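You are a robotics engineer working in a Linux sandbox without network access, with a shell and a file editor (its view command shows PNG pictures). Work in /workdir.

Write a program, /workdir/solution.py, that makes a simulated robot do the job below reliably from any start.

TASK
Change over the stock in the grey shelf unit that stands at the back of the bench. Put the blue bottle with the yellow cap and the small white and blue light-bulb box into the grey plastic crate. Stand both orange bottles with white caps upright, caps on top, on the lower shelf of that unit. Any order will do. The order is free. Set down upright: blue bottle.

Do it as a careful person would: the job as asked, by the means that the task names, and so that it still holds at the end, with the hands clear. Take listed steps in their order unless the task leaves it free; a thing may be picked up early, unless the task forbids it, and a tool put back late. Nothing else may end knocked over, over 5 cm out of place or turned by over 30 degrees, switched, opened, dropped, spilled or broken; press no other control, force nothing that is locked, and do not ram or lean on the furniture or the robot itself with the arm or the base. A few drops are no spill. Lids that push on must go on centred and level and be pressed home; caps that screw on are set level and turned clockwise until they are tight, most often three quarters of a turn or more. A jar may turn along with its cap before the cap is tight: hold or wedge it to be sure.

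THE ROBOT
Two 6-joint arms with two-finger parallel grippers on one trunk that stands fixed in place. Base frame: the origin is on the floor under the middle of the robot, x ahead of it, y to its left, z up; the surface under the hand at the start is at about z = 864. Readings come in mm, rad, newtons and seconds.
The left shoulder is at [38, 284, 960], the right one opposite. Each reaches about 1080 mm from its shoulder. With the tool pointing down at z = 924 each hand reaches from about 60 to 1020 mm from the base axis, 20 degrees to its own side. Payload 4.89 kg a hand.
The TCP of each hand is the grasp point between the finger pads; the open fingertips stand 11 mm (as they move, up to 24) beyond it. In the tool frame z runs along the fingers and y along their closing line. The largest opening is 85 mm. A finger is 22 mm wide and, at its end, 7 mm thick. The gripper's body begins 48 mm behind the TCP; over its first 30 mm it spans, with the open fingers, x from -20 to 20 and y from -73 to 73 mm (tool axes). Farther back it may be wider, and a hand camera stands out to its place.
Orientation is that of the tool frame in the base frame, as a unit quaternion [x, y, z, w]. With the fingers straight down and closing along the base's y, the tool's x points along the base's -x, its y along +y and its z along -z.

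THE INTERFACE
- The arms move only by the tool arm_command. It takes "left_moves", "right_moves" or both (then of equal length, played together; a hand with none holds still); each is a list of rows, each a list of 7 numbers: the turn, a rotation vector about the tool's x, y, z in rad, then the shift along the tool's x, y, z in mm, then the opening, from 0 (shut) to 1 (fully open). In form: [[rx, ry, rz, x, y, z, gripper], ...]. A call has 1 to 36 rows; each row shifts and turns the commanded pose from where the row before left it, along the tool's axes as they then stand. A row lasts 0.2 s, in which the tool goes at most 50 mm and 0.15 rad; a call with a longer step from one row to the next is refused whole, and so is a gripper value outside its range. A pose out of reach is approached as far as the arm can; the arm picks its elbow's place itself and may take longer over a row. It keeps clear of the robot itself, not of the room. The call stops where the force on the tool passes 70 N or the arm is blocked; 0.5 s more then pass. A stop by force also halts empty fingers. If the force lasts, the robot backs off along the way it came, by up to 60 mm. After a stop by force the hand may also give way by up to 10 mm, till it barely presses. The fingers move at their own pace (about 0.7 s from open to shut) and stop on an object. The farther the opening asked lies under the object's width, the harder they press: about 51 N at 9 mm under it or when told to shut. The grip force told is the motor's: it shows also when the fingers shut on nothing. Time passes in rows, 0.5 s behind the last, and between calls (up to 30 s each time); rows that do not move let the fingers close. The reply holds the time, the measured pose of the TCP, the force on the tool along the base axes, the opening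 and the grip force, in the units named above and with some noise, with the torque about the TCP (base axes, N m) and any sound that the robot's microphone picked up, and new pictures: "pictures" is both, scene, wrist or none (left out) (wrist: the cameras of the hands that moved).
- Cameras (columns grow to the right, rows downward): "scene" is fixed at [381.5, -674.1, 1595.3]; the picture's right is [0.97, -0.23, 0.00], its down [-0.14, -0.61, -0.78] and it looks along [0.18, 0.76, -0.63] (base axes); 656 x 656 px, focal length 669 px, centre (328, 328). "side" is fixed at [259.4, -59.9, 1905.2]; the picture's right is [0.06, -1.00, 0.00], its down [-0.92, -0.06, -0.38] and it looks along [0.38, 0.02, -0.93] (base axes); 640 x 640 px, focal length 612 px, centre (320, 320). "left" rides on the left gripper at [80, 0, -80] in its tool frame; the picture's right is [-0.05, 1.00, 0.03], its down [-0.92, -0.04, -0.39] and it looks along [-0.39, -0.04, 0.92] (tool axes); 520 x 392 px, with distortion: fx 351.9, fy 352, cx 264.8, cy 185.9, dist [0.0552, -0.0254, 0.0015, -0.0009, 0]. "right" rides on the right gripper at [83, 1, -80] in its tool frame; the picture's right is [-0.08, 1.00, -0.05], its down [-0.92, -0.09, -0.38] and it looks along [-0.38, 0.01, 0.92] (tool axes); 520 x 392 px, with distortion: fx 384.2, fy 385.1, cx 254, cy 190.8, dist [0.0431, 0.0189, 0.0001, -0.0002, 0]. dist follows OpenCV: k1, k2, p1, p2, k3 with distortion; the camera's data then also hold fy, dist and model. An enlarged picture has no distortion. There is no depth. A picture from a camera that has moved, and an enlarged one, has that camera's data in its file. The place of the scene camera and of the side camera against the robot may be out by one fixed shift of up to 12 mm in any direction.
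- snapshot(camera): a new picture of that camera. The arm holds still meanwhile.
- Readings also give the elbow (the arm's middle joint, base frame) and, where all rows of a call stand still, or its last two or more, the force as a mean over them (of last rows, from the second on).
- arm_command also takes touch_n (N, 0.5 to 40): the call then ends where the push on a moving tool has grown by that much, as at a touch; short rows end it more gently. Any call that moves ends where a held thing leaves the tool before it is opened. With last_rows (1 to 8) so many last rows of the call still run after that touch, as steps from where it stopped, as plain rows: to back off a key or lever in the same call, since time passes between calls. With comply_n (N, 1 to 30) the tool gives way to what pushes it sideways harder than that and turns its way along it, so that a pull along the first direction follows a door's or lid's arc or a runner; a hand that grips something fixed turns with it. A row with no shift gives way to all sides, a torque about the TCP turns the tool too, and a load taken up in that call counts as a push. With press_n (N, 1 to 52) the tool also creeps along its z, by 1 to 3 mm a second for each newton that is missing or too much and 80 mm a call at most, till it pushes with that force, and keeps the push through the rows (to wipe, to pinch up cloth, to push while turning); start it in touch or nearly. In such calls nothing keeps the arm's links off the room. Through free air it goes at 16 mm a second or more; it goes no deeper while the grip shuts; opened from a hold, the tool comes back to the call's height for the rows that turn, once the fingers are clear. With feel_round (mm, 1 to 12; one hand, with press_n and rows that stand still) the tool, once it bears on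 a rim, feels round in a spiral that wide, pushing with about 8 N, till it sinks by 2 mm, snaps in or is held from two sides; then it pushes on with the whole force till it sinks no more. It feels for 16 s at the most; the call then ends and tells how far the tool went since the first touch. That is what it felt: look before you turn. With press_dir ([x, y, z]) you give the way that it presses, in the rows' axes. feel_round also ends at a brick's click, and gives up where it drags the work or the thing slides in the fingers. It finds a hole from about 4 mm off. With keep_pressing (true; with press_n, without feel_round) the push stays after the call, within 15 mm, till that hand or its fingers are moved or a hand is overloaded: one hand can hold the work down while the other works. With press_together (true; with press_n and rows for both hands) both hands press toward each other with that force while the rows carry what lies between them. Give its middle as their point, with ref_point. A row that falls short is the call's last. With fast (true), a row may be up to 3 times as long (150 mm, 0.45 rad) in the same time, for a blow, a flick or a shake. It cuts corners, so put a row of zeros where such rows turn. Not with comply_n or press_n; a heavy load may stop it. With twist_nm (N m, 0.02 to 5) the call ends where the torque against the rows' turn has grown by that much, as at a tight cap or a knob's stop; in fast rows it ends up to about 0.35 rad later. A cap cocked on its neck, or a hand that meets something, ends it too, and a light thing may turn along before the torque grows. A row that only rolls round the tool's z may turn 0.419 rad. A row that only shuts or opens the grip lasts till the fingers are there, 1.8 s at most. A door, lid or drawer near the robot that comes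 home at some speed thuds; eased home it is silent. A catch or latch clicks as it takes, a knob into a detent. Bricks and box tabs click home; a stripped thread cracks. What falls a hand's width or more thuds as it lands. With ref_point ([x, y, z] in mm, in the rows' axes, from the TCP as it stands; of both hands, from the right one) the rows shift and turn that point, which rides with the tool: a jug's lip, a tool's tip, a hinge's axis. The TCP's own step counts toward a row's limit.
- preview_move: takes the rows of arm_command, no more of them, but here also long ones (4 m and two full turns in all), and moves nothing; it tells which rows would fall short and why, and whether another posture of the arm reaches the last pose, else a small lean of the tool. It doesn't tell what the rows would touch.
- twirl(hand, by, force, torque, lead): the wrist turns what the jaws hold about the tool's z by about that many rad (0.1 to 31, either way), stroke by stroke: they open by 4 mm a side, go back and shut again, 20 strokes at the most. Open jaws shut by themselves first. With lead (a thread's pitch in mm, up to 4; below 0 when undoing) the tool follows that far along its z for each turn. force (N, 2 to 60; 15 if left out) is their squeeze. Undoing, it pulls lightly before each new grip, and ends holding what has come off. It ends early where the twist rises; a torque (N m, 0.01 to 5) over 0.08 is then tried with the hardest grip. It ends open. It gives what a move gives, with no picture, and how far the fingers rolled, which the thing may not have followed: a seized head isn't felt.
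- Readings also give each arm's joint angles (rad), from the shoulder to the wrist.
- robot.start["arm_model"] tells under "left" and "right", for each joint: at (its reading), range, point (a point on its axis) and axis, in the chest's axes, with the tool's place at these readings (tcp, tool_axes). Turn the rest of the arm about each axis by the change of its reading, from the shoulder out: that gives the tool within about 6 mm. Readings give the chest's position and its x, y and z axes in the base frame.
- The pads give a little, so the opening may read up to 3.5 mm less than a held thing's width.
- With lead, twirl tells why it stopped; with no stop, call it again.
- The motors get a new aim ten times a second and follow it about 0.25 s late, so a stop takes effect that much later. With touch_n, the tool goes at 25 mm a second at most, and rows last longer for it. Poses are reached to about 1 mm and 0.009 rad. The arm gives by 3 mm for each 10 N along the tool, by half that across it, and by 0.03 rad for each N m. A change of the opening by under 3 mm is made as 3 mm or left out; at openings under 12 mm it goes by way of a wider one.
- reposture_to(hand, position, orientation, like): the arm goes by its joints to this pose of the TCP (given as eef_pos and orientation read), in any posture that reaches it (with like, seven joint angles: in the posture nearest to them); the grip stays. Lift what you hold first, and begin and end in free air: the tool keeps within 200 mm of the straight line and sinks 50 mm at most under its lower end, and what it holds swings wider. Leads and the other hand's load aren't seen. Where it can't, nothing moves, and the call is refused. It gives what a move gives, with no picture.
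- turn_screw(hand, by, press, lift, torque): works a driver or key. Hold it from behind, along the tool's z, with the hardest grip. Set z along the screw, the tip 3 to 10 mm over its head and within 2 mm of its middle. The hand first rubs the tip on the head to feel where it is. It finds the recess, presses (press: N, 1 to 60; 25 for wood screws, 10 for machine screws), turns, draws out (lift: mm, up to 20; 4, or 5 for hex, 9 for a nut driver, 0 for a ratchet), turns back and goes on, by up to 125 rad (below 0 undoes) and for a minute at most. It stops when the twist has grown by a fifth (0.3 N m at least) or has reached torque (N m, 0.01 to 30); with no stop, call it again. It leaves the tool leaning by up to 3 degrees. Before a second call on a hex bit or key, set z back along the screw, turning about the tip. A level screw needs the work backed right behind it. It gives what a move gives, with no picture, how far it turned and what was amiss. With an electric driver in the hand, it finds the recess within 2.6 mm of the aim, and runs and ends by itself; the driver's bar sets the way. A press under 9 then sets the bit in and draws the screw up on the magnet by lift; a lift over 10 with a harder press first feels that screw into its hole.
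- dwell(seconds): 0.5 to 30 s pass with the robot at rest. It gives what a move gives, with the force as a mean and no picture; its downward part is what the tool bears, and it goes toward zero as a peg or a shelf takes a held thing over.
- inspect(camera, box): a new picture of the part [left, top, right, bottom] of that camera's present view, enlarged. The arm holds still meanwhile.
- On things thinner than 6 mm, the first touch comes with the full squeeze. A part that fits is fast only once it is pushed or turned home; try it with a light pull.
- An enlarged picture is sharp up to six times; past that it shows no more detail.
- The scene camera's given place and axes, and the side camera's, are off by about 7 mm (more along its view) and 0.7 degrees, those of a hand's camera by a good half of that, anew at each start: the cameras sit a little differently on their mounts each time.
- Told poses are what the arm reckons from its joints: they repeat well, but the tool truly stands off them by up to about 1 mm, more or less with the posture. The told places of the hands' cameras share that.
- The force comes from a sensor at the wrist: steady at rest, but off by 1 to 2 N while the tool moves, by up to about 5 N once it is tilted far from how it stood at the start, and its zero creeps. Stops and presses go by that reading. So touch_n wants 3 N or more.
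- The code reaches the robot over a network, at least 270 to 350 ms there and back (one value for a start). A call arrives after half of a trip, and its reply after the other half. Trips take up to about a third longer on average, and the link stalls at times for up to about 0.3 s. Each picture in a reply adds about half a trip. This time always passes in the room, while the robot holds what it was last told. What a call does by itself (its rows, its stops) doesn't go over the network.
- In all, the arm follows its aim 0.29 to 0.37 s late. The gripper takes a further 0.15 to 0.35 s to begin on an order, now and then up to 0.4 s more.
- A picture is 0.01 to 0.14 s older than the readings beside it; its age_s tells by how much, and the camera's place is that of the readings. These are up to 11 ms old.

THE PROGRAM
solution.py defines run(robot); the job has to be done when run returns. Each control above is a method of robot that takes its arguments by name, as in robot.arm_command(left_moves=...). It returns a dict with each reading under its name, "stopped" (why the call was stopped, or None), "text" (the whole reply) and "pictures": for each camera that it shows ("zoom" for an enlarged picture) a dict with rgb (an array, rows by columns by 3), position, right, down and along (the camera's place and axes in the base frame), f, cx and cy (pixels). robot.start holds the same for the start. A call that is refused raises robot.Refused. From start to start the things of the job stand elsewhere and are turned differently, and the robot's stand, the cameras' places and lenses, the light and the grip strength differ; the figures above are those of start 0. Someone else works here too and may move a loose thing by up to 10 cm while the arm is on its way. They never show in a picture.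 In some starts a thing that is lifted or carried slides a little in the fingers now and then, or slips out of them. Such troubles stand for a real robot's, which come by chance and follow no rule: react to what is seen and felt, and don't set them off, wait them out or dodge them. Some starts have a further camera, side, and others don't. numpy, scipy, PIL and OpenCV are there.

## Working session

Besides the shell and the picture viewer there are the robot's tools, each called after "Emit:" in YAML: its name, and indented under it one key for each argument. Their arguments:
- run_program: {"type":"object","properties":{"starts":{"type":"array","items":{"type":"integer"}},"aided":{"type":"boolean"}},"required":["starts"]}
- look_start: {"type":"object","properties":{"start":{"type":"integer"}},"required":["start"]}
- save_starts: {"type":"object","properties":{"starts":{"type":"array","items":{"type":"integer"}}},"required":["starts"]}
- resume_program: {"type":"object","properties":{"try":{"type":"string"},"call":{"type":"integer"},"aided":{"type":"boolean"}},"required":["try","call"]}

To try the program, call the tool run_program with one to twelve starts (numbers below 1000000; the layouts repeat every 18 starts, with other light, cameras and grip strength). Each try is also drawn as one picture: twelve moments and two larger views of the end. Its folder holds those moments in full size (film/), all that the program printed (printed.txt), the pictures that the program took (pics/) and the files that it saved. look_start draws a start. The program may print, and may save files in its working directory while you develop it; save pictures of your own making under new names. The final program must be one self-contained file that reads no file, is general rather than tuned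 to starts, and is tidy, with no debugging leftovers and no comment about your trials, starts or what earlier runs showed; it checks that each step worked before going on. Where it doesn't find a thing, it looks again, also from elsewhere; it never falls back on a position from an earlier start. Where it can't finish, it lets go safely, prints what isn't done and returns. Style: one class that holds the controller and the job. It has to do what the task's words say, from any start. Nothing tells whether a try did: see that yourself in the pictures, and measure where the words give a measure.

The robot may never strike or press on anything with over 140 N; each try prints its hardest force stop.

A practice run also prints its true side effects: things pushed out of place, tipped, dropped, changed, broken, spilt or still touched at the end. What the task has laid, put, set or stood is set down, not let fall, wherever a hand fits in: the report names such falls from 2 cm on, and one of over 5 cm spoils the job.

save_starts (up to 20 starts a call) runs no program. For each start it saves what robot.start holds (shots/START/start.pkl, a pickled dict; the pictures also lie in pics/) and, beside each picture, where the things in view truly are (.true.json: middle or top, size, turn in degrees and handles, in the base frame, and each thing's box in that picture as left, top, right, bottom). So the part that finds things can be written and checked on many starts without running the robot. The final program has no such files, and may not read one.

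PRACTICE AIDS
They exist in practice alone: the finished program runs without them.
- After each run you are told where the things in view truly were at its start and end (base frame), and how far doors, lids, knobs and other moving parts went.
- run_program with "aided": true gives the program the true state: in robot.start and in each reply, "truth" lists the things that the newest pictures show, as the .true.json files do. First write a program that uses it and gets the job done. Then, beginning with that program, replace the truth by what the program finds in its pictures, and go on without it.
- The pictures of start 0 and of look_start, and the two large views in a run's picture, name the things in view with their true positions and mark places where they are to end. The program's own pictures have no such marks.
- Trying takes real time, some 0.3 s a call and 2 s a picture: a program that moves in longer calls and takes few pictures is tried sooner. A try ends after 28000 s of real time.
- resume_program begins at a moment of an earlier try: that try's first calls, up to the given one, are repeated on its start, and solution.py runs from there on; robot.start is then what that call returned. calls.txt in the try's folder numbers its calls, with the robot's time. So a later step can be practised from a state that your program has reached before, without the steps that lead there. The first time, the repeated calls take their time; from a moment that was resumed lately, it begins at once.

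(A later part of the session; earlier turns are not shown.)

```bash
cd /workdir; cat src/e_vision.py
```

```text
    # ---- Pictures ----

    def look(self, cameras):
        """New views from some cameras, free of distortion."""
        boxes = {camera: [0, 0, *self.cameras[camera]["rgb"].shape[1::-1]] for camera in cameras}
        return [self.make_view(camera, self.robot.inspect(camera=camera, box=box)["pictures"]["zoom"])
                for camera, box in boxes.items()]

    def make_view(self, camera, picture):
        """A picture with its camera's data, its match with each colour, and the depth of the robot in it."""
        rgb = cv2.GaussianBlur(np.float32(picture["rgb"]), (0, 0), .8)
        view = SimpleNamespace(camera=camera, told=inverse(camera_pose(picture)), focal=float(picture["f"]),
                               centre=np.float32([picture["cx"], picture["cy"]]) - .5, rgb=rgb,
                               matches=colour_matches(rgb), distances=edge_distances(rgb), robot=np.full(rgb.shape[:2], np.inf, np.float32))
        balls = []
        for hand in HANDS:
            gripper = hand_balls(min(self.reading[hand + "_grip_width"], FULL_OPENING), self.lenses[hand])
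            arm = arm_balls(arm_at(hand, self.state(hand)).corners)
            balls += zip(placed(self.into(view) @ self.tool(hand), gripper[:, :3]), gripper[:, 3])
            balls += zip(placed(self.into(view), arm), ARM_BALLS[:, 2])
        all_round = unit(grid(*[np.arange(-2, 3)] * 3))
        for centre, radius in sorted(balls, key=lambda ball: -ball[0][2]):
            points = centre + all_round * (radius + 2.5 + centre[2] / 100)
            if points[:, 2].min() > 15:
                cv2.fillConvexPoly(view.robot, cv2.convexHull(np.int32(self.pixels(view, points))), centre[2])
        return view

    def into(self, view):
        """The way from the base frame into a view's camera."""
        return self.mounts[view.camera] @ view.told

    @staticmethod
    def pixels(view, points):
        return view.centre + view.focal * points[..., :2] / np.maximum(points[..., 2:], 1)

    def lookup(self, view, points):
        """The row and column at which points show, and whether they are in the picture and clear of the robot."""
        column, row = np.moveaxis(np.int32(self.pixels(view, points) + .5), -1, 0)
        height, width = view.robot.shape
        inside = (column > 1) & (column < width - 2) & (row > 1) & (row < height - 2) & (points[..., 2] > 15)
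        spots = row.clip(0, height - 1), column.clip(0, width - 1)
        return spots, inside & (view.robot[spots] > points[..., 2])

    def depths(self, view, solids, pixels):
        """How far along a camera's axis the nearest solid lies at each of some pixels."""
        camera = inverse(self.into(view))
        rays = np.c_[(pixels - view.centre) / view.focal, np.ones(len(pixels))]
        return first_hit(solids, camera[:3, 3], turned(camera, rays))

    @staticmethod
    def contour(rows, poses):
        """The outline points of a shape at poses in a camera's frame: pose number, point, normal and colour."""
        eyes = -np.einsum("nji,nj->ni", poses[:, :3, :3], poses[:, :3, 3])
        one = eyes @ rows[:, 6:9].T - dot(rows[:, 0:3], rows[:, 6:9])
        other = eyes @ rows[:, 9:12].T - dot(rows[:, 3:6], rows[:, 9:12])
        on = np.nonzero((one * other < 0) & (one * rows[:, 13] >= 0))
        poses, rows, share = poses[on[0]], rows[on[1]], (one[on] / (one[on] - other[on]))[:, None]
        points = dot(poses[:, :3, :3], (rows[:, 0:3] + share * (rows[:, 3:6] - rows[:, 0:3]))[:, None])
        normals = dot(poses[:, :2, :3], (rows[:, 6:9] + share * (rows[:, 9:12] - rows[:, 6:9]))[:, None])
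        return on[0], points + poses[:, :3, 3], unit(normals), np.int32(rows[:, 12])

    # ---- Fitting shapes to pictures ----

    def edges(self, name, pose, view, reach):
        """The points of a thing's outline, each with its offset to the picture's edge within reach."""
        _, points, normals, colours = self.contour(SHAPES[name].outline, self.into(view) @ pose[None])
        shown = self.lookup(view, points)[1]
        if shown.any():
            hiding = self.solids([name]) + solids_of(pose, SHAPES[name].blocks if name in (SHELF, CRATE) else [])
            shown &= self.depths(view, hiding, self.pixels(view, points)) > points[:, 2] - 14
        if shown.sum() < 5:
            return None
        points, normals, colours = points[shown], normals[shown], colours[shown]
        scale = view.focal / np.median(points[:, 2])
        span = int(np.clip(reach * scale, 3, 45))
        steps = np.arange(-span - 2, span + 3)
        spots = self.pixels(view, points)[:, None] + steps[:, None] * normals[:, None]
        sideways = (normals[:, ::-1] * [1, -1])[:, None]
        strips = sum(cv2.remap(view.rgb, np.float32(spots + shift * sideways), None, cv2.INTER_LINEAR,
                               borderMode=cv2.BORDER_REPLICATE) for shift in (-2, 0, 2)) / 3
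        fall = -np.gradient(dot(strips, CONTRAST[colours, None]), axis=1)
        fall = np.maximum(fall, -fall * REVERSED[colours, None])
        before, here, after = fall[:, :-2], fall[:, 1:-1], fall[:, 2:]
        peaks = here / (here + 4) * ((here >= before) & (here > after) & (here > .8))
        offsets = steps[1:-1] + np.clip((after - before) / (2 * (2 * here - before - after) + 1e-6), -.5, .5)

        # The points first vote for one shift of the whole outline; each then takes its edge near that.
        soft = np.max([maximum_filter1d(peaks, 2 * k + 1, axis=1) * np.exp(-(k / (1 + span / 6)) ** 2)
                       for k in range(2 + span // 3)], 0)
        shifts = grid(*[np.linspace(-span, span, 21)] * 2)
        shifts = shifts[norm(shifts) <= span]
        each = np.arange(len(points))
        votes = soft[each, np.rint(shifts @ normals.T).astype(int) + span + 1].mean(1)
        shift = shifts[np.argmax(votes * (1 - .15 * (norm(shifts) / span) ** 2))]
        weights = peaks * np.exp(-((offsets - (normals @ shift)[:, None]) / (1.5 + span / 3)) ** 2)
        best = each, weights.argmax(1)
        return SimpleNamespace(points=points, normals=normals, offsets=offsets[best], weights=weights[best],
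                               noise=.6 * np.hypot(1, scale))

    def holding(self, name):
        return self.load is not None and self.load.name == name

    def freedom(self, name, poses):
        """For poses of a thing, the frame in which it can move, and how freely it turns and shifts on each axis."""
        if self.holding(name):
            return self.tool(self.load.hand), np.array([.03, .06, .02, 2, .7, 2])
        askew = abs(poses[..., 2, :3]).max(-1, keepdims=True) < np.cos(2 * DEG)
        spreads = np.where(askew, [.03, .03, 4, 3, 3, 3], [.0005, .0005, 4, 3, 3, .3 if self.surveyed else 2])
        spreads[..., 2] /= norm(turned(poses, SHAPES[name].corners - SHAPES[name].middle)[..., :2]).max(-1)
        return make_pose(placed(poses, SHAPES[name].middle)), spreads

    def fit(self, poses, views, reaches, cameras=()):
        """The poses of things, moved until outlines and edges agree; some cameras may move on their mounts too."""
        names = list(poses)
        pivots, spreads = map(list, zip(*map(self.freedom, names, poses.values())))
        spreads = np.array(spreads + [np.repeat((.007, 5) if camera in HANDS else (.013, 12), 3) for camera in cameras])
        shared = np.zeros_like(spreads)
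        if cameras:  # all things stand on one bench, so they rise and sink together
            spreads[:len(names), 5], shared[:len(names), 5] = .3, 10
        stiffness = inverse(np.diag(spreads.ravel() ** 2) + np.outer(shared, shared))
        total = np.ravel([np.r_[turn_of(pose), pose[:3, 3]]
                          for pose in [np.eye(4)] * len(names) + [self.mounts[camera] for camera in cameras]])
        for reach in reaches:
            equations = [np.zeros((1, len(total) + 2))]
            for (number, name), view in product(enumerate(names), views):
                found = self.edges(name, poses[name], view, reach)
                if found is None:
                    continue
                points, back = found.points, inverse(self.into(view) @ pivots[number])
                pull = np.c_[found.normals, -dot(found.normals, points[:, :2]) / points[:, 2]]
                pull *= view.focal / points[:, 2:] / found.noise
                slopes = np.zeros((len(points), len(spreads), 6))
                slopes[:, number] = np.c_[np.cross(placed(back, points), turned(back, pull)), turned(back, pull)]
                if view.camera in cameras:
                    slopes[:, len(names) + cameras.index(view.camera)] = np.c_[np.cross(points, pull), pull]
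                equations.append(np.c_[found.weights * min(1, 30 / len(points)), found.offsets / found.noise,
                                       slopes.reshape(len(points), -1)])
            equations = np.vstack(equations)
            weights, offsets, slopes = equations[:, 0], equations[:, 1], equations[:, 2:]
            trust = weights
            for tolerance in (6, 3, 2, 1.5, 1.5):
                step = np.linalg.solve(slopes.T * trust @ slopes + stiffness,
                                       slopes.T @ (trust * offsets) - stiffness @ total)
                trust = weights / (1 + ((offsets - slopes @ step) / tolerance) ** 2) ** 2
            total += step
            moves = make_pose(step.reshape(-1, 6)[:, 3:], step.reshape(-1, 6)[:, :3])
            for name, pivot, move in zip(names, pivots, moves):
                poses[name] = pivot @ move @ inverse(pivot) @ poses[name]
            for camera, move in zip(cameras, moves[len(names):]):
                self.mounts[camera] = move @ self.mounts[camera]
        return poses

    # ---- Finding things ----

    def judge(self, name, views):
        """A function that tells, for poses of a thing, how much the views speak for each and how much they show.

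        A full view counts one. Outlines may be off by a slack; a share of the shape is quicker to rate."""
        shape, others = SHAPES[name], self.solids([name])
        screens = []
        for view in views:
            rows, columns = (np.arange(0, size, 4) + 1.5 for size in view.robot.shape)
            depths = self.depths(view, others, grid(rows, columns)[:, ::-1]).reshape(len(rows), -1)
            screens.append(np.float32(depths + 10).repeat(4, 0).repeat(4, 1))

        def rate(poses, slack, detail=1000):
            surface = shape.surface[:detail]
            totals = np.zeros((2, len(poses)))
            for view, screen in zip(views, screens):
                local = np.float32(self.into(view) @ poses)
                points = placed(local, surface[:, :3])
                areas = np.maximum(-dot(turned(local, surface[:, 3:6]), points), 0) / dot(points, points) ** 1.5
                spots, free = self.lookup(view, points)
                areas *= (free & (screen[spots] > points[..., 2])) / (areas.sum(1, keepdims=True) + 1e-12)
                matches = np.maximum(view.matches[(*spots, np.int32(surface[:, 6]))], np.float32(-4 / slack))
                totals += dot(areas, matches), areas.sum(1)

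                number, points, normals, _ = self.contour(shape.outline[:2 * detail], local)
                spots, free = self.lookup(view, points)
                lengths = (free & (screen[spots] > points[:, 2])) / np.bincount(number)[number]
                leeway = slack + abs(points[:, 2]) * (.003 if self.surveyed else .012)
                ways = np.int32(heading_of(normals) * 8 / np.pi + [[8.5], [12.5]]) % 8
                misses = view.distances[(ways, *spots)] * points[:, 2] / view.focal / leeway
                along, across = np.clip(1.15 - misses, 0, 1)
                scores = along - across - .1
                if name == BULB:  # it has no telling colour, but is brighter than what is round it
                    out = leeway[:, None] * np.pad(normals, ((0, 0), (0, 1)))
                    inner, outer = (view.rgb[self.lookup(view, points + way)[0]].min(1) + 20 for way in (-out, out))
                    scores += np.clip(2 * np.log(inner / outer) - .2, -.5, .4)
                totals += [np.bincount(number, lengths * part, len(poses)) for part in (scores, 1)]
            if self.holding(name):  # it may turn between the pads, but seldom slides
                pads = placed(inverse(self.poses[name]) @ self.tool(self.load.hand), PAD_MIDDLE * UP)
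                totals[0] -= norm(placed(poses - self.poses[name], pads)) / 70
            elif name not in (SHELF, CRATE):
                totals[0] -= 2 * totals[1] * (distance_to(others, placed(poses, shape.spine)).min(1) < 3)
            return totals / 2
        return rate

    def guesses(self, name):
        """Ever wider sets of poses that a thing may have, each with the slack that its spacing calls for."""
        if name == SHELF:
            if name in self.poses:
                shifts = np.arange(-45, 46, 15)
                yield self.poses[name] @ level_pose(grid(shifts, shifts, shifts / 2, shifts / 600)), 7
            distance, bearing, turn = grid(np.arange(650, 1450, 35), np.arange(-80, 81, 2), np.arange(-36, 37, 6)).T
            yield level_pose(np.c_[level(bearing * DEG) * distance[:, None] + 860 * UP, (bearing + turn) * DEG]), 30
        elif self.holding(name):
            slides = np.arange(-60, 61, 12)
            moves = grid([0], np.arange(-100, 101, 5) * DEG, [0], slides, [0], slides)
            yield self.tool(self.load.hand) @ make_pose(moves[:, 3:], moves[:, :3]) @ self.load.grip, 8
        else:
            tilts = (0, 90) if name in STOCK else (0,)
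            if name in self.poses:
                near = self.middle(name) + grid(*[np.arange(-135, 136, 15)] * 2, [0])
                yield self.resting(name, near, tilts), 10
                if name in self.missing and name in STOCK:
                    yield self.resting(name, near, (25, 45, 65, 115)), 10
            if name in (GEL, BULB):
                shelf = grid(np.arange(-60, 61, 15), np.arange(-285, 286, 15), [0])
                yield self.resting(name, placed(self.poses[SHELF], shelf), tilts), 10
            bench = grid(np.arange(-650, 60, 25), np.arange(-725, 330, 25), [0])
            yield self.resting(name, placed(self.poses[SHELF], bench), tilts), 16

    def settled(self, name, poses):
        """Poses of a thing, each brought to rest on the bench, the lower shelf or the crate."""
        shape, bench = SHAPES[name], self.poses[SHELF]
        starts = placed(poses, shape.middle) * (1, 1, 0) + (bench[2, 3] + 300) * UP
        falls = np.minimum(first_hit(self.solids([name, BATTERIES, *STOCK]), starts, 0 * starts - UP), 300)
        rises = starts[:, 2] - falls - placed(poses, shape.corners)[..., 2].min(1)
        return make_pose(rises[:, None] * UP) @ poses

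    def resting(self, name, points, tilts):
        """The poses of a thing that rests at some points, turned any way."""
        yaws, tilts = grid(np.arange(19) * 360 / 19, tilts).T[..., None] * DEG
        turns = make_pose(turn=yaws * UP) @ make_pose(turn=tilts * (1, 0, 0)) @ make_pose(-SHAPES[name].middle)
        return self.settled(name, (make_pose(points)[:, None] @ turns).reshape(-1, 4, 4))

    def search(self, name, rate, poses, slack):
        """The best pose near any of many, which are thinned out and then shaken ever more finely."""
        for detail, tries, keep, fineness in SEARCH_ROUNDS:
            poses = np.repeat(poses, tries, 0)
            pivots, spreads = self.freedom(name, poses)
            shakes = self.random.normal(size=(len(poses), 6)) * spreads * slack * fineness / 6
            shakes[::tries] = 0
            poses = pivots @ make_pose(shakes[:, 3:], shakes[:, :3]) @ inverse(pivots) @ poses
            scores = np.concatenate([rate(batch, slack * fineness, detail)[0]
                                     for batch in np.array_split(poses, len(poses) // 1000 + 1)]).reshape(-1, tries)
            order = np.argsort(-scores.max(1))
            poses = poses[order * tries + scores.argmax(1)[order]]
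            cells = np.c_[placed(poses, SHAPES[name].spine[::2]).reshape(-1, 6) // (1.5 * slack),
                          heading_of(poses[:, :3, 0]) % np.pi // (np.pi / 4)]
            poses = poses[np.sort(np.unique(cells, axis=0, return_index=True)[1])[:keep]]
        return poses[0]

    def locate(self, name, views, trust=1):
        """Refits a thing where it was. Unless it fits well there, it is sought farther and farther away.

        The greater the trust in the old pose, the more clearly another one has to be better."""
        rate = self.judge(name, views)
        fair = .24 if self.surveyed and name != SHELF else .11

        def finding(pose, reaches=(12, 8, 5, 3)):
            pose = self.fit({name: pose}, views, reaches if self.surveyed else ())[name]
            evidence, shown = rate(pose[None], 3 if self.surveyed else 8)[:, 0]
            self.trace.append(SimpleNamespace(pose=pose, evidence=evidence, shown=shown, quality=evidence / (shown + .05)))
            return self.trace[-1]

        self.trace = []
        best = SimpleNamespace(evidence=.2, quality=0)
        if name not in self.missing:
            best = finding(self.poses[name], ())
            if best.shown < .25:
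                return
            refitted = finding(best.pose)
            if refitted.evidence > best.evidence + .04 * trust:
                best = refitted
        if best.quality < fair * (2.5 - 1.2 * trust):
            for poses, slack in self.guesses(name):
                other = finding(self.search(name, rate, poses, slack))
                if (other.quality > max(best.quality + .2 * trust, fair)
                        and other.evidence > max(best.evidence, .2 * trust) + .2 * trust):
                    best = other
                if best.quality > fair * (1 - trust / 2):
                    break
        if best.quality > fair / 3:
            self.poses[name] = best.pose
            self.missing.discard(name)
        elif not self.holding(name):
            self.missing.add(name)

    def observe(self, views):
        """Brings the poses of all loose things up to date, and with them how the load sits in the hand."""
        for name in sorted([*STOCK, BATTERIES, CRATE], key=self.holding, reverse=True):
            self.locate(name, views, .1 if self.holding(name) and name != BULB else 1)
        if self.load:
            self.load.grip = inverse(self.tool(self.load.hand)) @ self.poses[self.load.name]

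    def calibrate(self, views):
        """Finds everything and how the cameras sit, in turns, as the one sharpens the other."""
        for last in (False, False, True):
            self.surveyed = last
            for name in SHAPES:
                self.locate(name, views, trust=0)
            found = {name: self.settled(name, self.poses[name][None])[0] for name in SHAPES if name not in self.missing}
            reaches = (7, 5, 4, 3) if last else (25, 20, 14, 10, 7, 5)
            self.poses.update(self.fit(found, views, reaches, list(self.cameras)))
```

```bash
cd /workdir; cat src/a_head.py src/b_shapes.py
```

```text
"""Change over the stock of a shelf unit with a two-armed robot.

Things are found by fitting their shapes to the pictures, arm moves are planned round
them, and every pick and set-down is checked by sight and by feel.

Lengths are in mm, angles in rad, forces in N. A pose is a 4 x 4 matrix; a thing's own
origin is the middle of its foot. The jaws always close along a level line, so the state
of a hand is (x, y, z, heading, pitch), with the pitch measured down from level.
"""
from itertools import islice, product
from types import SimpleNamespace

import cv2
import numpy as np
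from scipy.ndimage import maximum_filter1d
from scipy.spatial.transform import Rotation

DEG = np.pi / 180
UP = np.array([0.0, 0.0, 1.0])
HANDS = ("left", "right")
FULL_OPENING = 85
PAD_MIDDLE = 5  # how far the middle of the pads lies beyond the TCP
HOVER = 12  # height of a load over its support just after a lift and before a set-down
RISE = np.array([0, 0, 1, 0, 0])
STATE_MM = np.array([1, 1, 1, 250, 250])  # what each part of a state counts as a length
SHELF_TOP = 70
CRATE_FLOOR = 12

# Colours of surfaces, and for each the mix of red, green and blue that falls at its outline.
ORANGE, BLUE, YELLOW, WHITE, GREY, DARK, LABEL = range(7)
CONTRAST = np.float32([[1, -.5, -.5], [-1, 0, 1], [1, 0, -1], [.2, .4, .4], [.2, .4, .4]])
REVERSED = np.float32([0, 0, 0, .3, 1, 0])  # how much an outline counts where that mix rises instead
# Rounds of a search: points rated on the shape, tries made of each pose, poses kept, share of the slack.
SEARCH_ROUNDS = ((24, 1, 3000, 1), (70, 1, 500, 1), (70, 8, 150, 1), (150, 8, 50, .8), (300, 12, 15, .6),
                 (1000, 16, 5, .45), (1000, 40, 3, .33), (1000, 60, 1, .25))


# ---- Geometry ----

inverse = np.linalg.inv


def norm(vectors):
    return np.linalg.norm(vectors, axis=-1)


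def dot(first, second):
    return np.einsum("...i,...i->...", first, second)


def unit(vectors):
    return vectors / (norm(vectors)[..., None] + 1e-9)


def level(heading):
    return np.stack([np.cos(heading), np.sin(heading), np.zeros_like(heading)], -1)


def heading_of(vectors):
    return np.arctan2(vectors[..., 1], vectors[..., 0])


def grid(*axes):
    """Every combination of the given values, one to a row."""
    return np.stack(np.meshgrid(*axes, indexing="ij"), -1).reshape(-1, len(axes)).astype(float)


def pose_from_axes(x, y, z, place):
    pose = np.zeros(np.shape(place)[:-1] + (4, 4))
    pose[..., :3, :] = np.stack([x, y, z, place], -1)
    pose[..., 3, 3] = 1
    return pose


def make_pose(place=(0, 0, 0), turn=(0, 0, 0)):
    """Poses from places and rotation vectors."""
    place, turn = np.broadcast_arrays(np.asarray(place, float), np.asarray(turn, float))
    return pose_from_axes(*np.moveaxis(Rotation.from_rotvec(turn.copy()).as_matrix(), -1, 0), place)


def level_pose(rows):
    """Poses from rows of (x, y, z, yaw)."""
    return make_pose(rows[..., :3], rows[..., 3:] * UP)


def turned(pose, vectors):
    return vectors @ np.swapaxes(pose[..., :3, :3], -1, -2)


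def placed(pose, points):
    return turned(pose, points) + (pose[..., None, :3, 3] if np.ndim(points) > 1 else pose[..., :3, 3])


def turn_of(pose):
    return Rotation.from_matrix(pose[..., :3, :3]).as_rotvec()


def along_line(start, end, step):
    """Points from start to end, both included, at most a step apart."""
    return np.linspace(start, end, int(np.ceil(norm(np.subtract(end, start)) / step)) + 1)


def solids_of(pose, blocks):
    """Blocks (lowest corner, highest corner) as solids: (way into its frame, half size, padding)."""
    return [(make_pose(-(low + high) / 2) @ inverse(pose), (high - low) / 2, 0)
            for low, high in np.array(blocks, float)]


def rod_solid(start, end, radius):
    way = unit(end - start)
    across = unit(np.cross(way, [1, 2, 3]))
    pose = pose_from_axes(way, across, np.cross(way, across), (start + end) / 2)
    return inverse(pose), np.array([norm(end - start) / 2, 0, 0]), radius


def distance_to(solids, points):
    """How far each point is from the nearest solid; below zero if it is inside."""
    columns = np.ones((4, points.size // 3), np.float32)
    columns[:3] = points.reshape(-1, 3).T
    nearest = np.full(columns.shape[1], 1e3, np.float32)
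    for into, half, padding in solids:
        beyond = abs(np.float32(into[:3]) @ columns) - np.float32(half[:, None])
        outside, inside = np.maximum(beyond, 0), np.minimum(beyond.max(0), 0)
        nearest = np.minimum(nearest, np.sqrt(np.einsum("ij,ij->j", outside, outside)) + inside - padding)
    return nearest.reshape(points.shape[:-1])


def first_hit(solids, origins, rays):
    """After how many of its own lengths each ray meets a solid."""
    nearest = np.full(len(rays), np.inf)
    for into, half, padding in solids:
        slope = 1 / (into[:3, :3] @ rays.T + 1e-9)
        middle = -placed(into, np.atleast_2d(origins)).T * slope
        spread = (half[:, None] + padding) * abs(slope)
        enter, leave = (middle - spread).max(0), (middle + spread).min(0)
        nearest = np.where((enter < leave) & (enter > 0), np.minimum(nearest, enter), nearest)
    return nearest


def colour_matches(rgb):
    """For each pixel and each colour, how well the two agree, from -1 to 1; common colours tell little."""
    hue, saturation, value = cv2.split(cv2.cvtColor(rgb, cv2.COLOR_RGB2HSV))
    orange, blue, yellow = (np.minimum((width - abs((hue - middle + 180) % 360 - 180)) / 4, (saturation - .42) / .1)
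                            for middle, width in ((10, 21), (220, 18), (45, 18)))
    grey = (.4 - saturation) / .1
    white, dark = np.minimum(grey, [(value - 60) / 30, (135 - value) / 30])
    matches = np.dstack([orange, blue, yellow, white, grey, dark, -orange])
    return np.float16(matches.clip(-1, np.float32([1, 1, 1, 0, 0, 0, 0])))


def edge_distances(rgb):
    """For each of eight directions and each pixel, the distance to the nearest edge that faces that way."""
    light = cv2.GaussianBlur(np.log(rgb + 40), (0, 0), .8)
    across, down = (np.int16(1000 * cv2.Sobel(light, -1, *order)) for order in ((1, 0), (0, 1)))
    faintest = max(3.3 * float(np.percentile(np.hypot(across, down).max(2), 35)), 80)
    edges = cv2.Canny(across, down, faintest, 2 * faintest, L2gradient=True) > 0
    doubled = np.angle(((across + 1j * np.float32(down)) ** 2).sum(2))
    masks = [np.uint8(~edges | (np.cos(doubled - way * np.pi / 4) < .85)) for way in range(8)]
    return np.float16([cv2.distanceTransform(mask, cv2.DIST_L2, 3).clip(0, 999) for mask in masks])


# ---- Shapes of the things ----

def outline_rows(first, second, first_normal, second_normal, colour, one_sided=False):
    """Rows of two neighbouring surface points with their normals, a colour and a flag.

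    An outline runs between the two wherever only one of them faces the camera; on a
    one-sided row that has to be the first."""
    parts = np.broadcast_arrays(first, second, first_normal, second_normal)
    marks = [np.broadcast_to(mark, parts[0].shape[:-1])[..., None] for mark in (colour, one_sided)]
    return np.concatenate([*parts, *marks], -1).reshape(-1, 14).astype(np.float32)


def creases(lines, step):
    """Outline rows for straight edges that show from every side."""
    rows = []
    for start, end in lines:
        points = along_line(start, end, step)[1:-1]
        way = unit(np.subtract(end, start))
        one = unit(np.cross(way, [1, 2, 3]))
        other = np.cross(way, one)
        rows += [outline_rows(points, points, one, other, GREY),
                 outline_rows(points, points, other, -one, GREY)]
    return np.vstack(rows)


def cuboid(low, high, colour, step):
    """Outline rows and surface rows (point, normal times area, colour) of a block."""
    middle, half = np.add(low, high) / 2, np.diag(np.subtract(high, low) / 2)
    outline, surface = [], []
    for axis, sign in product(range(3), (1, -1)):
        out, across, way = sign * half[axis], half[axis - 1], half[axis - 2]
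        for side in (across, -across):
            points = middle + out + side + along_line(-way, way, step)[1:-1]
            outline += [outline_rows(points, points, unit(out), unit(side), colour),
                        outline_rows(points[::2], points[::2], unit(out), -unit(side), GREY, one_sided=True)]
        area = norm(across) * norm(way) / 4
        surface += [[*middle + out + a * across + b * way, *unit(out) * area, colour]
                    for a, b in product((-.8, -.27, .27, .8), repeat=2)]
    return np.vstack(outline), np.array(surface, np.float32)


def bottle(sections, label):
    """Outline and surface rows of a bottle.

    Sections are (z, half width, half thickness, squareness, colour); the label on both
    flat faces is (lowest z, highest z)."""
    sections = np.array(sections, float)
    rings = [np.linspace(a, b, int(norm(b[:2] - a[:2]) // 8) + 1, endpoint=False)
             for a, b in zip(sections, sections[1:])]
    colour = np.concatenate([[ring[0, 4]] * len(ring) for ring in rings])
    z, wide, thick, power = np.vstack(rings).T[:4, :, None]
    angle = np.arange(40) * np.pi / 20
    cos, sin = np.cos(angle), np.sin(angle)
    radius = (abs(cos) ** power + abs(sin) ** power) ** (-1 / power)
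    points = np.stack([wide * radius * cos, thick * radius * sin, z + 0 * cos], -1)
    around = (np.roll(points, -1, 1) - np.roll(points, 1, 1)) / 2
    rises = unit(np.diff(points, axis=0))
    normals = unit(np.cross(around, np.vstack([rises[:1], rises]) + np.vstack([rises, rises[-1:]])))
    areas = norm(np.cross(around, np.gradient(points, axis=0)))[..., None]
    broad = abs(radius * cos) < .84
    labelled = broad & (z >= label[0]) & (z <= label[1])
    edging = np.where(labelled, GREY, colour[:, None])
    outline = [outline_rows(points, np.roll(points, 1, 1), normals, np.roll(normals, 1, 1), edging),
               outline_rows(points[:-1], points[1:], normals[:-1], normals[1:], edging[:-1])[::2]]
    for height, inward in zip(label, (UP, -UP)):
        hem = broad & (z == height)
        outline.append(outline_rows(points[hem], points[hem], inward + 2 * normals[hem],
                                    inward - 2 * normals[hem], colour[0], one_sided=True))
    surface = np.dstack([points, normals * areas, np.where(labelled, LABEL, colour[:, None])])
    return np.vstack(outline), np.float32(surface.reshape(-1, 7)[::3])


def shelf_looks():
    lines = [((-80, -307, z), (-80, 307, z)) for z in (50.5, 68, 381, 400)]
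    lines += [((88, -307, z), (88, 307, z)) for z in (69, 400, 500)]
    for y in (-308.5, 308.5):
        lines += [((-80, y, 0), (-80, y, 500)), ((-80, y, 500), (90, y, 500)),
                  ((90, y, SHELF_TOP), (90, y, 500))]
    return creases(lines, 25), cuboid((-80, -310, 52), (90, 310, 430), DARK, 25)[1]


def crate_looks():
    lines = [((x, -125, 110), (x, 125, 110)) for x in (-155, 155)]
    lines += [((-155, y, 110), (155, y, 110)) for y in (-125, 125)]
    rim, surface = cuboid((-164, -134, 96), (164, 134, 109), GREY, 16)
    return np.vstack([creases(lines, 16), rim]), surface[:0]


def balls_in(low, high, rounding):
    """Balls (x, y, z, radius) that fill a block: large ones inside, small ones along its edges."""
    balls = []
    for radius, faces in (((high - low).min() / 2, 0), (rounding, 2)):
        first, last = low + radius, high - radius
        centres = grid(*[along_line([a], [b], 28)[:, 0] for a, b in zip(first, last)])
        centres = centres[(np.isclose(centres, first) | np.isclose(centres, last)).sum(1) >= faces]
        balls += [[*centre, radius + 1] for centre in centres]
    return balls


def shape(looks, blocks, holds=(), rounding=15):
    """All that is known of a kind of thing, in its own frame.

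    A hold is (point, axis that the jaws close along or None if it is round, width, opening
    to ask for, merit)."""
    blocks = np.array(blocks, float)
    outline, surface = map(np.random.default_rng(0).permutation, looks)
    return SimpleNamespace(
        outline=outline, surface=surface, blocks=blocks, middle=UP * blocks[-1, 1] / 2,
        spine=np.outer((.2, .5, .8), UP * blocks[-1, 1]),
        corners=np.vstack([grid(*block.T) for block in blocks]),
        balls=np.vstack([balls_in(*block, rounding) for block in blocks]) if holds else None,
        holds=[SimpleNamespace(point=np.array(point), axis=axis, width=width, squeeze=squeeze, merit=merit)
               for point, axis, width, squeeze, merit in holds])


# The unit's x points into it. Its frame also carries the bench and the room that the arms
# keep out of: the wall, the racks to the left and the equipment on the bench to the right.
SHELF, CRATE = "shelf unit", "crate"
CLEANERS = ("first orange bottle", "second orange bottle")
GEL, BULB, BATTERIES = "blue bottle", "light-bulb box", "battery box"
STOCK = (*CLEANERS, GEL, BULB)
BENCH = [[(-680, -1300, -60), (200, 350, 0)]]
KEEP_OUT = [[(90, -2000, 0), (300, 2000, 1500)], [(-340, 500, -500), (90, 2000, 1500)],
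            [(-240, -1300, 0), (90, -390, 130)], [(-200, -1300, 0), (90, -390, 300)],
            [(-680, -1300, 0), (90, -715, 70)]]
# What the arms keep out of, in the base frame, until the unit is found.
UNEXPLORED = [[(320, -2000, 0), (2000, 2000, 1110)], [(450, 580, 0), (2000, 2000, 2500)]]
CLEANER_SHAPE = shape(
    bottle([(0, 30, 12, 2.8, ORANGE), (0, 39, 19, 2.8, ORANGE), (4, 43, 22.5, 2.8, ORANGE),
            (35, 43, 22.3, 2.8, ORANGE), (100, 39.3, 20.5, 2.8, ORANGE), (145, 41, 21.8, 2.8, ORANGE),
            (158.5, 40.5, 21.8, 2.8, ORANGE), (177, 38.3, 21.5, 2.8, ORANGE), (185, 34, 20.3, 2.5, ORANGE),
            (192, 22, 17, 2.2, ORANGE), (195, 15, 15, 2, ORANGE), (200, 15, 15, 2, ORANGE),
            (200, 18.7, 18.7, 2, GREY), (229.5, 18.6, 18.6, 2, GREY), (230.5, 17, 17, 2, GREY),
            (230.5, 0, 0, 2, GREY)], (35, 158.5)),
    [[(-43, -22.5, 0), (43, 22.5, 55)], [(-40, -21, 55), (40, 21, 176)],
     [(-34, -19, 152), (34, 19, 189)], [(-18, -18, 189), (18, 18, 230)]],
    [((0, 0, 215), None, 37, 0, 0), ((0, 0, 150), 1, 42, 0, 0), ((0, 0, 110), 0, 76, 0, -8)])
SHAPES = {
    SHELF: shape(shelf_looks(), [
        [(-80, -307, 50), (88, 307, SHELF_TOP)], [(-80, -307, 381), (88, 307, 400)],
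        [(-80, -310, 0), (90, -307, 500)], [(-80, 307, 0), (90, 310, 500)],
        [(88, -310, 0), (90, 310, 500)]]),
    CRATE: shape(crate_looks(), [
        [(-160, -130, 0), (160, 130, CRATE_FLOOR)],
        [(-165, -135, 0), (-155, 135, 110)], [(155, -135, 0), (165, 135, 110)],
        [(-165, -135, 0), (165, -125, 110)], [(-165, 125, 0), (165, 135, 110)]]),
    CLEANERS[0]: CLEANER_SHAPE,
    CLEANERS[1]: CLEANER_SHAPE,
    GEL: shape(
        bottle([(0, 28, 12, 2.6, BLUE), (0, 35, 18, 2.6, BLUE), (5, 40, 23, 2.6, BLUE),
                (16, 40, 23, 2.6, BLUE), (108, 40.5, 23, 2.6, BLUE), (116, 39, 22.4, 2.6, BLUE),
                (150, 23, 16.5, 2.2, BLUE), (170, 12, 12, 2, BLUE), (175, 11.5, 11.5, 2, BLUE),
                (175, 15, 15, 2, YELLOW), (191.5, 15, 15, 2, YELLOW), (192.5, 14, 14, 2, YELLOW),
                (192.5, 0, 0, 2, YELLOW)], (16, 116)),
        [[(-40, -22.5, 0), (40, 22.5, 122)], [(-30, -19, 122), (30, 19, 148)],
         [(-15, -15, 148), (15, 15, 215)]],
        [((0, 0, 184), None, 30, 0, 0), ((0, 0, 102), 1, 45, 0, 0), ((0, 0, 95), 0, 79, 0, -8)]),
    BULB: shape(cuboid((-30, -30, 0), (30, 30, 115), WHITE, 10), [[(-30, -30, 0), (30, 30, 115)]],
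                [((off * axis, off * (1 - axis), z), axis, 60, 54.5, -abs(off) / 4)
                 for off, z, axis in product((0, -22, 22), (30, 58, 85), (0, 1))], rounding=6),
    BATTERIES: shape(cuboid((-47, -26, 0), (47, 26, 40), ORANGE, 10), [[(-48, -26, 0), (48, 26, 40)]]),
}
```

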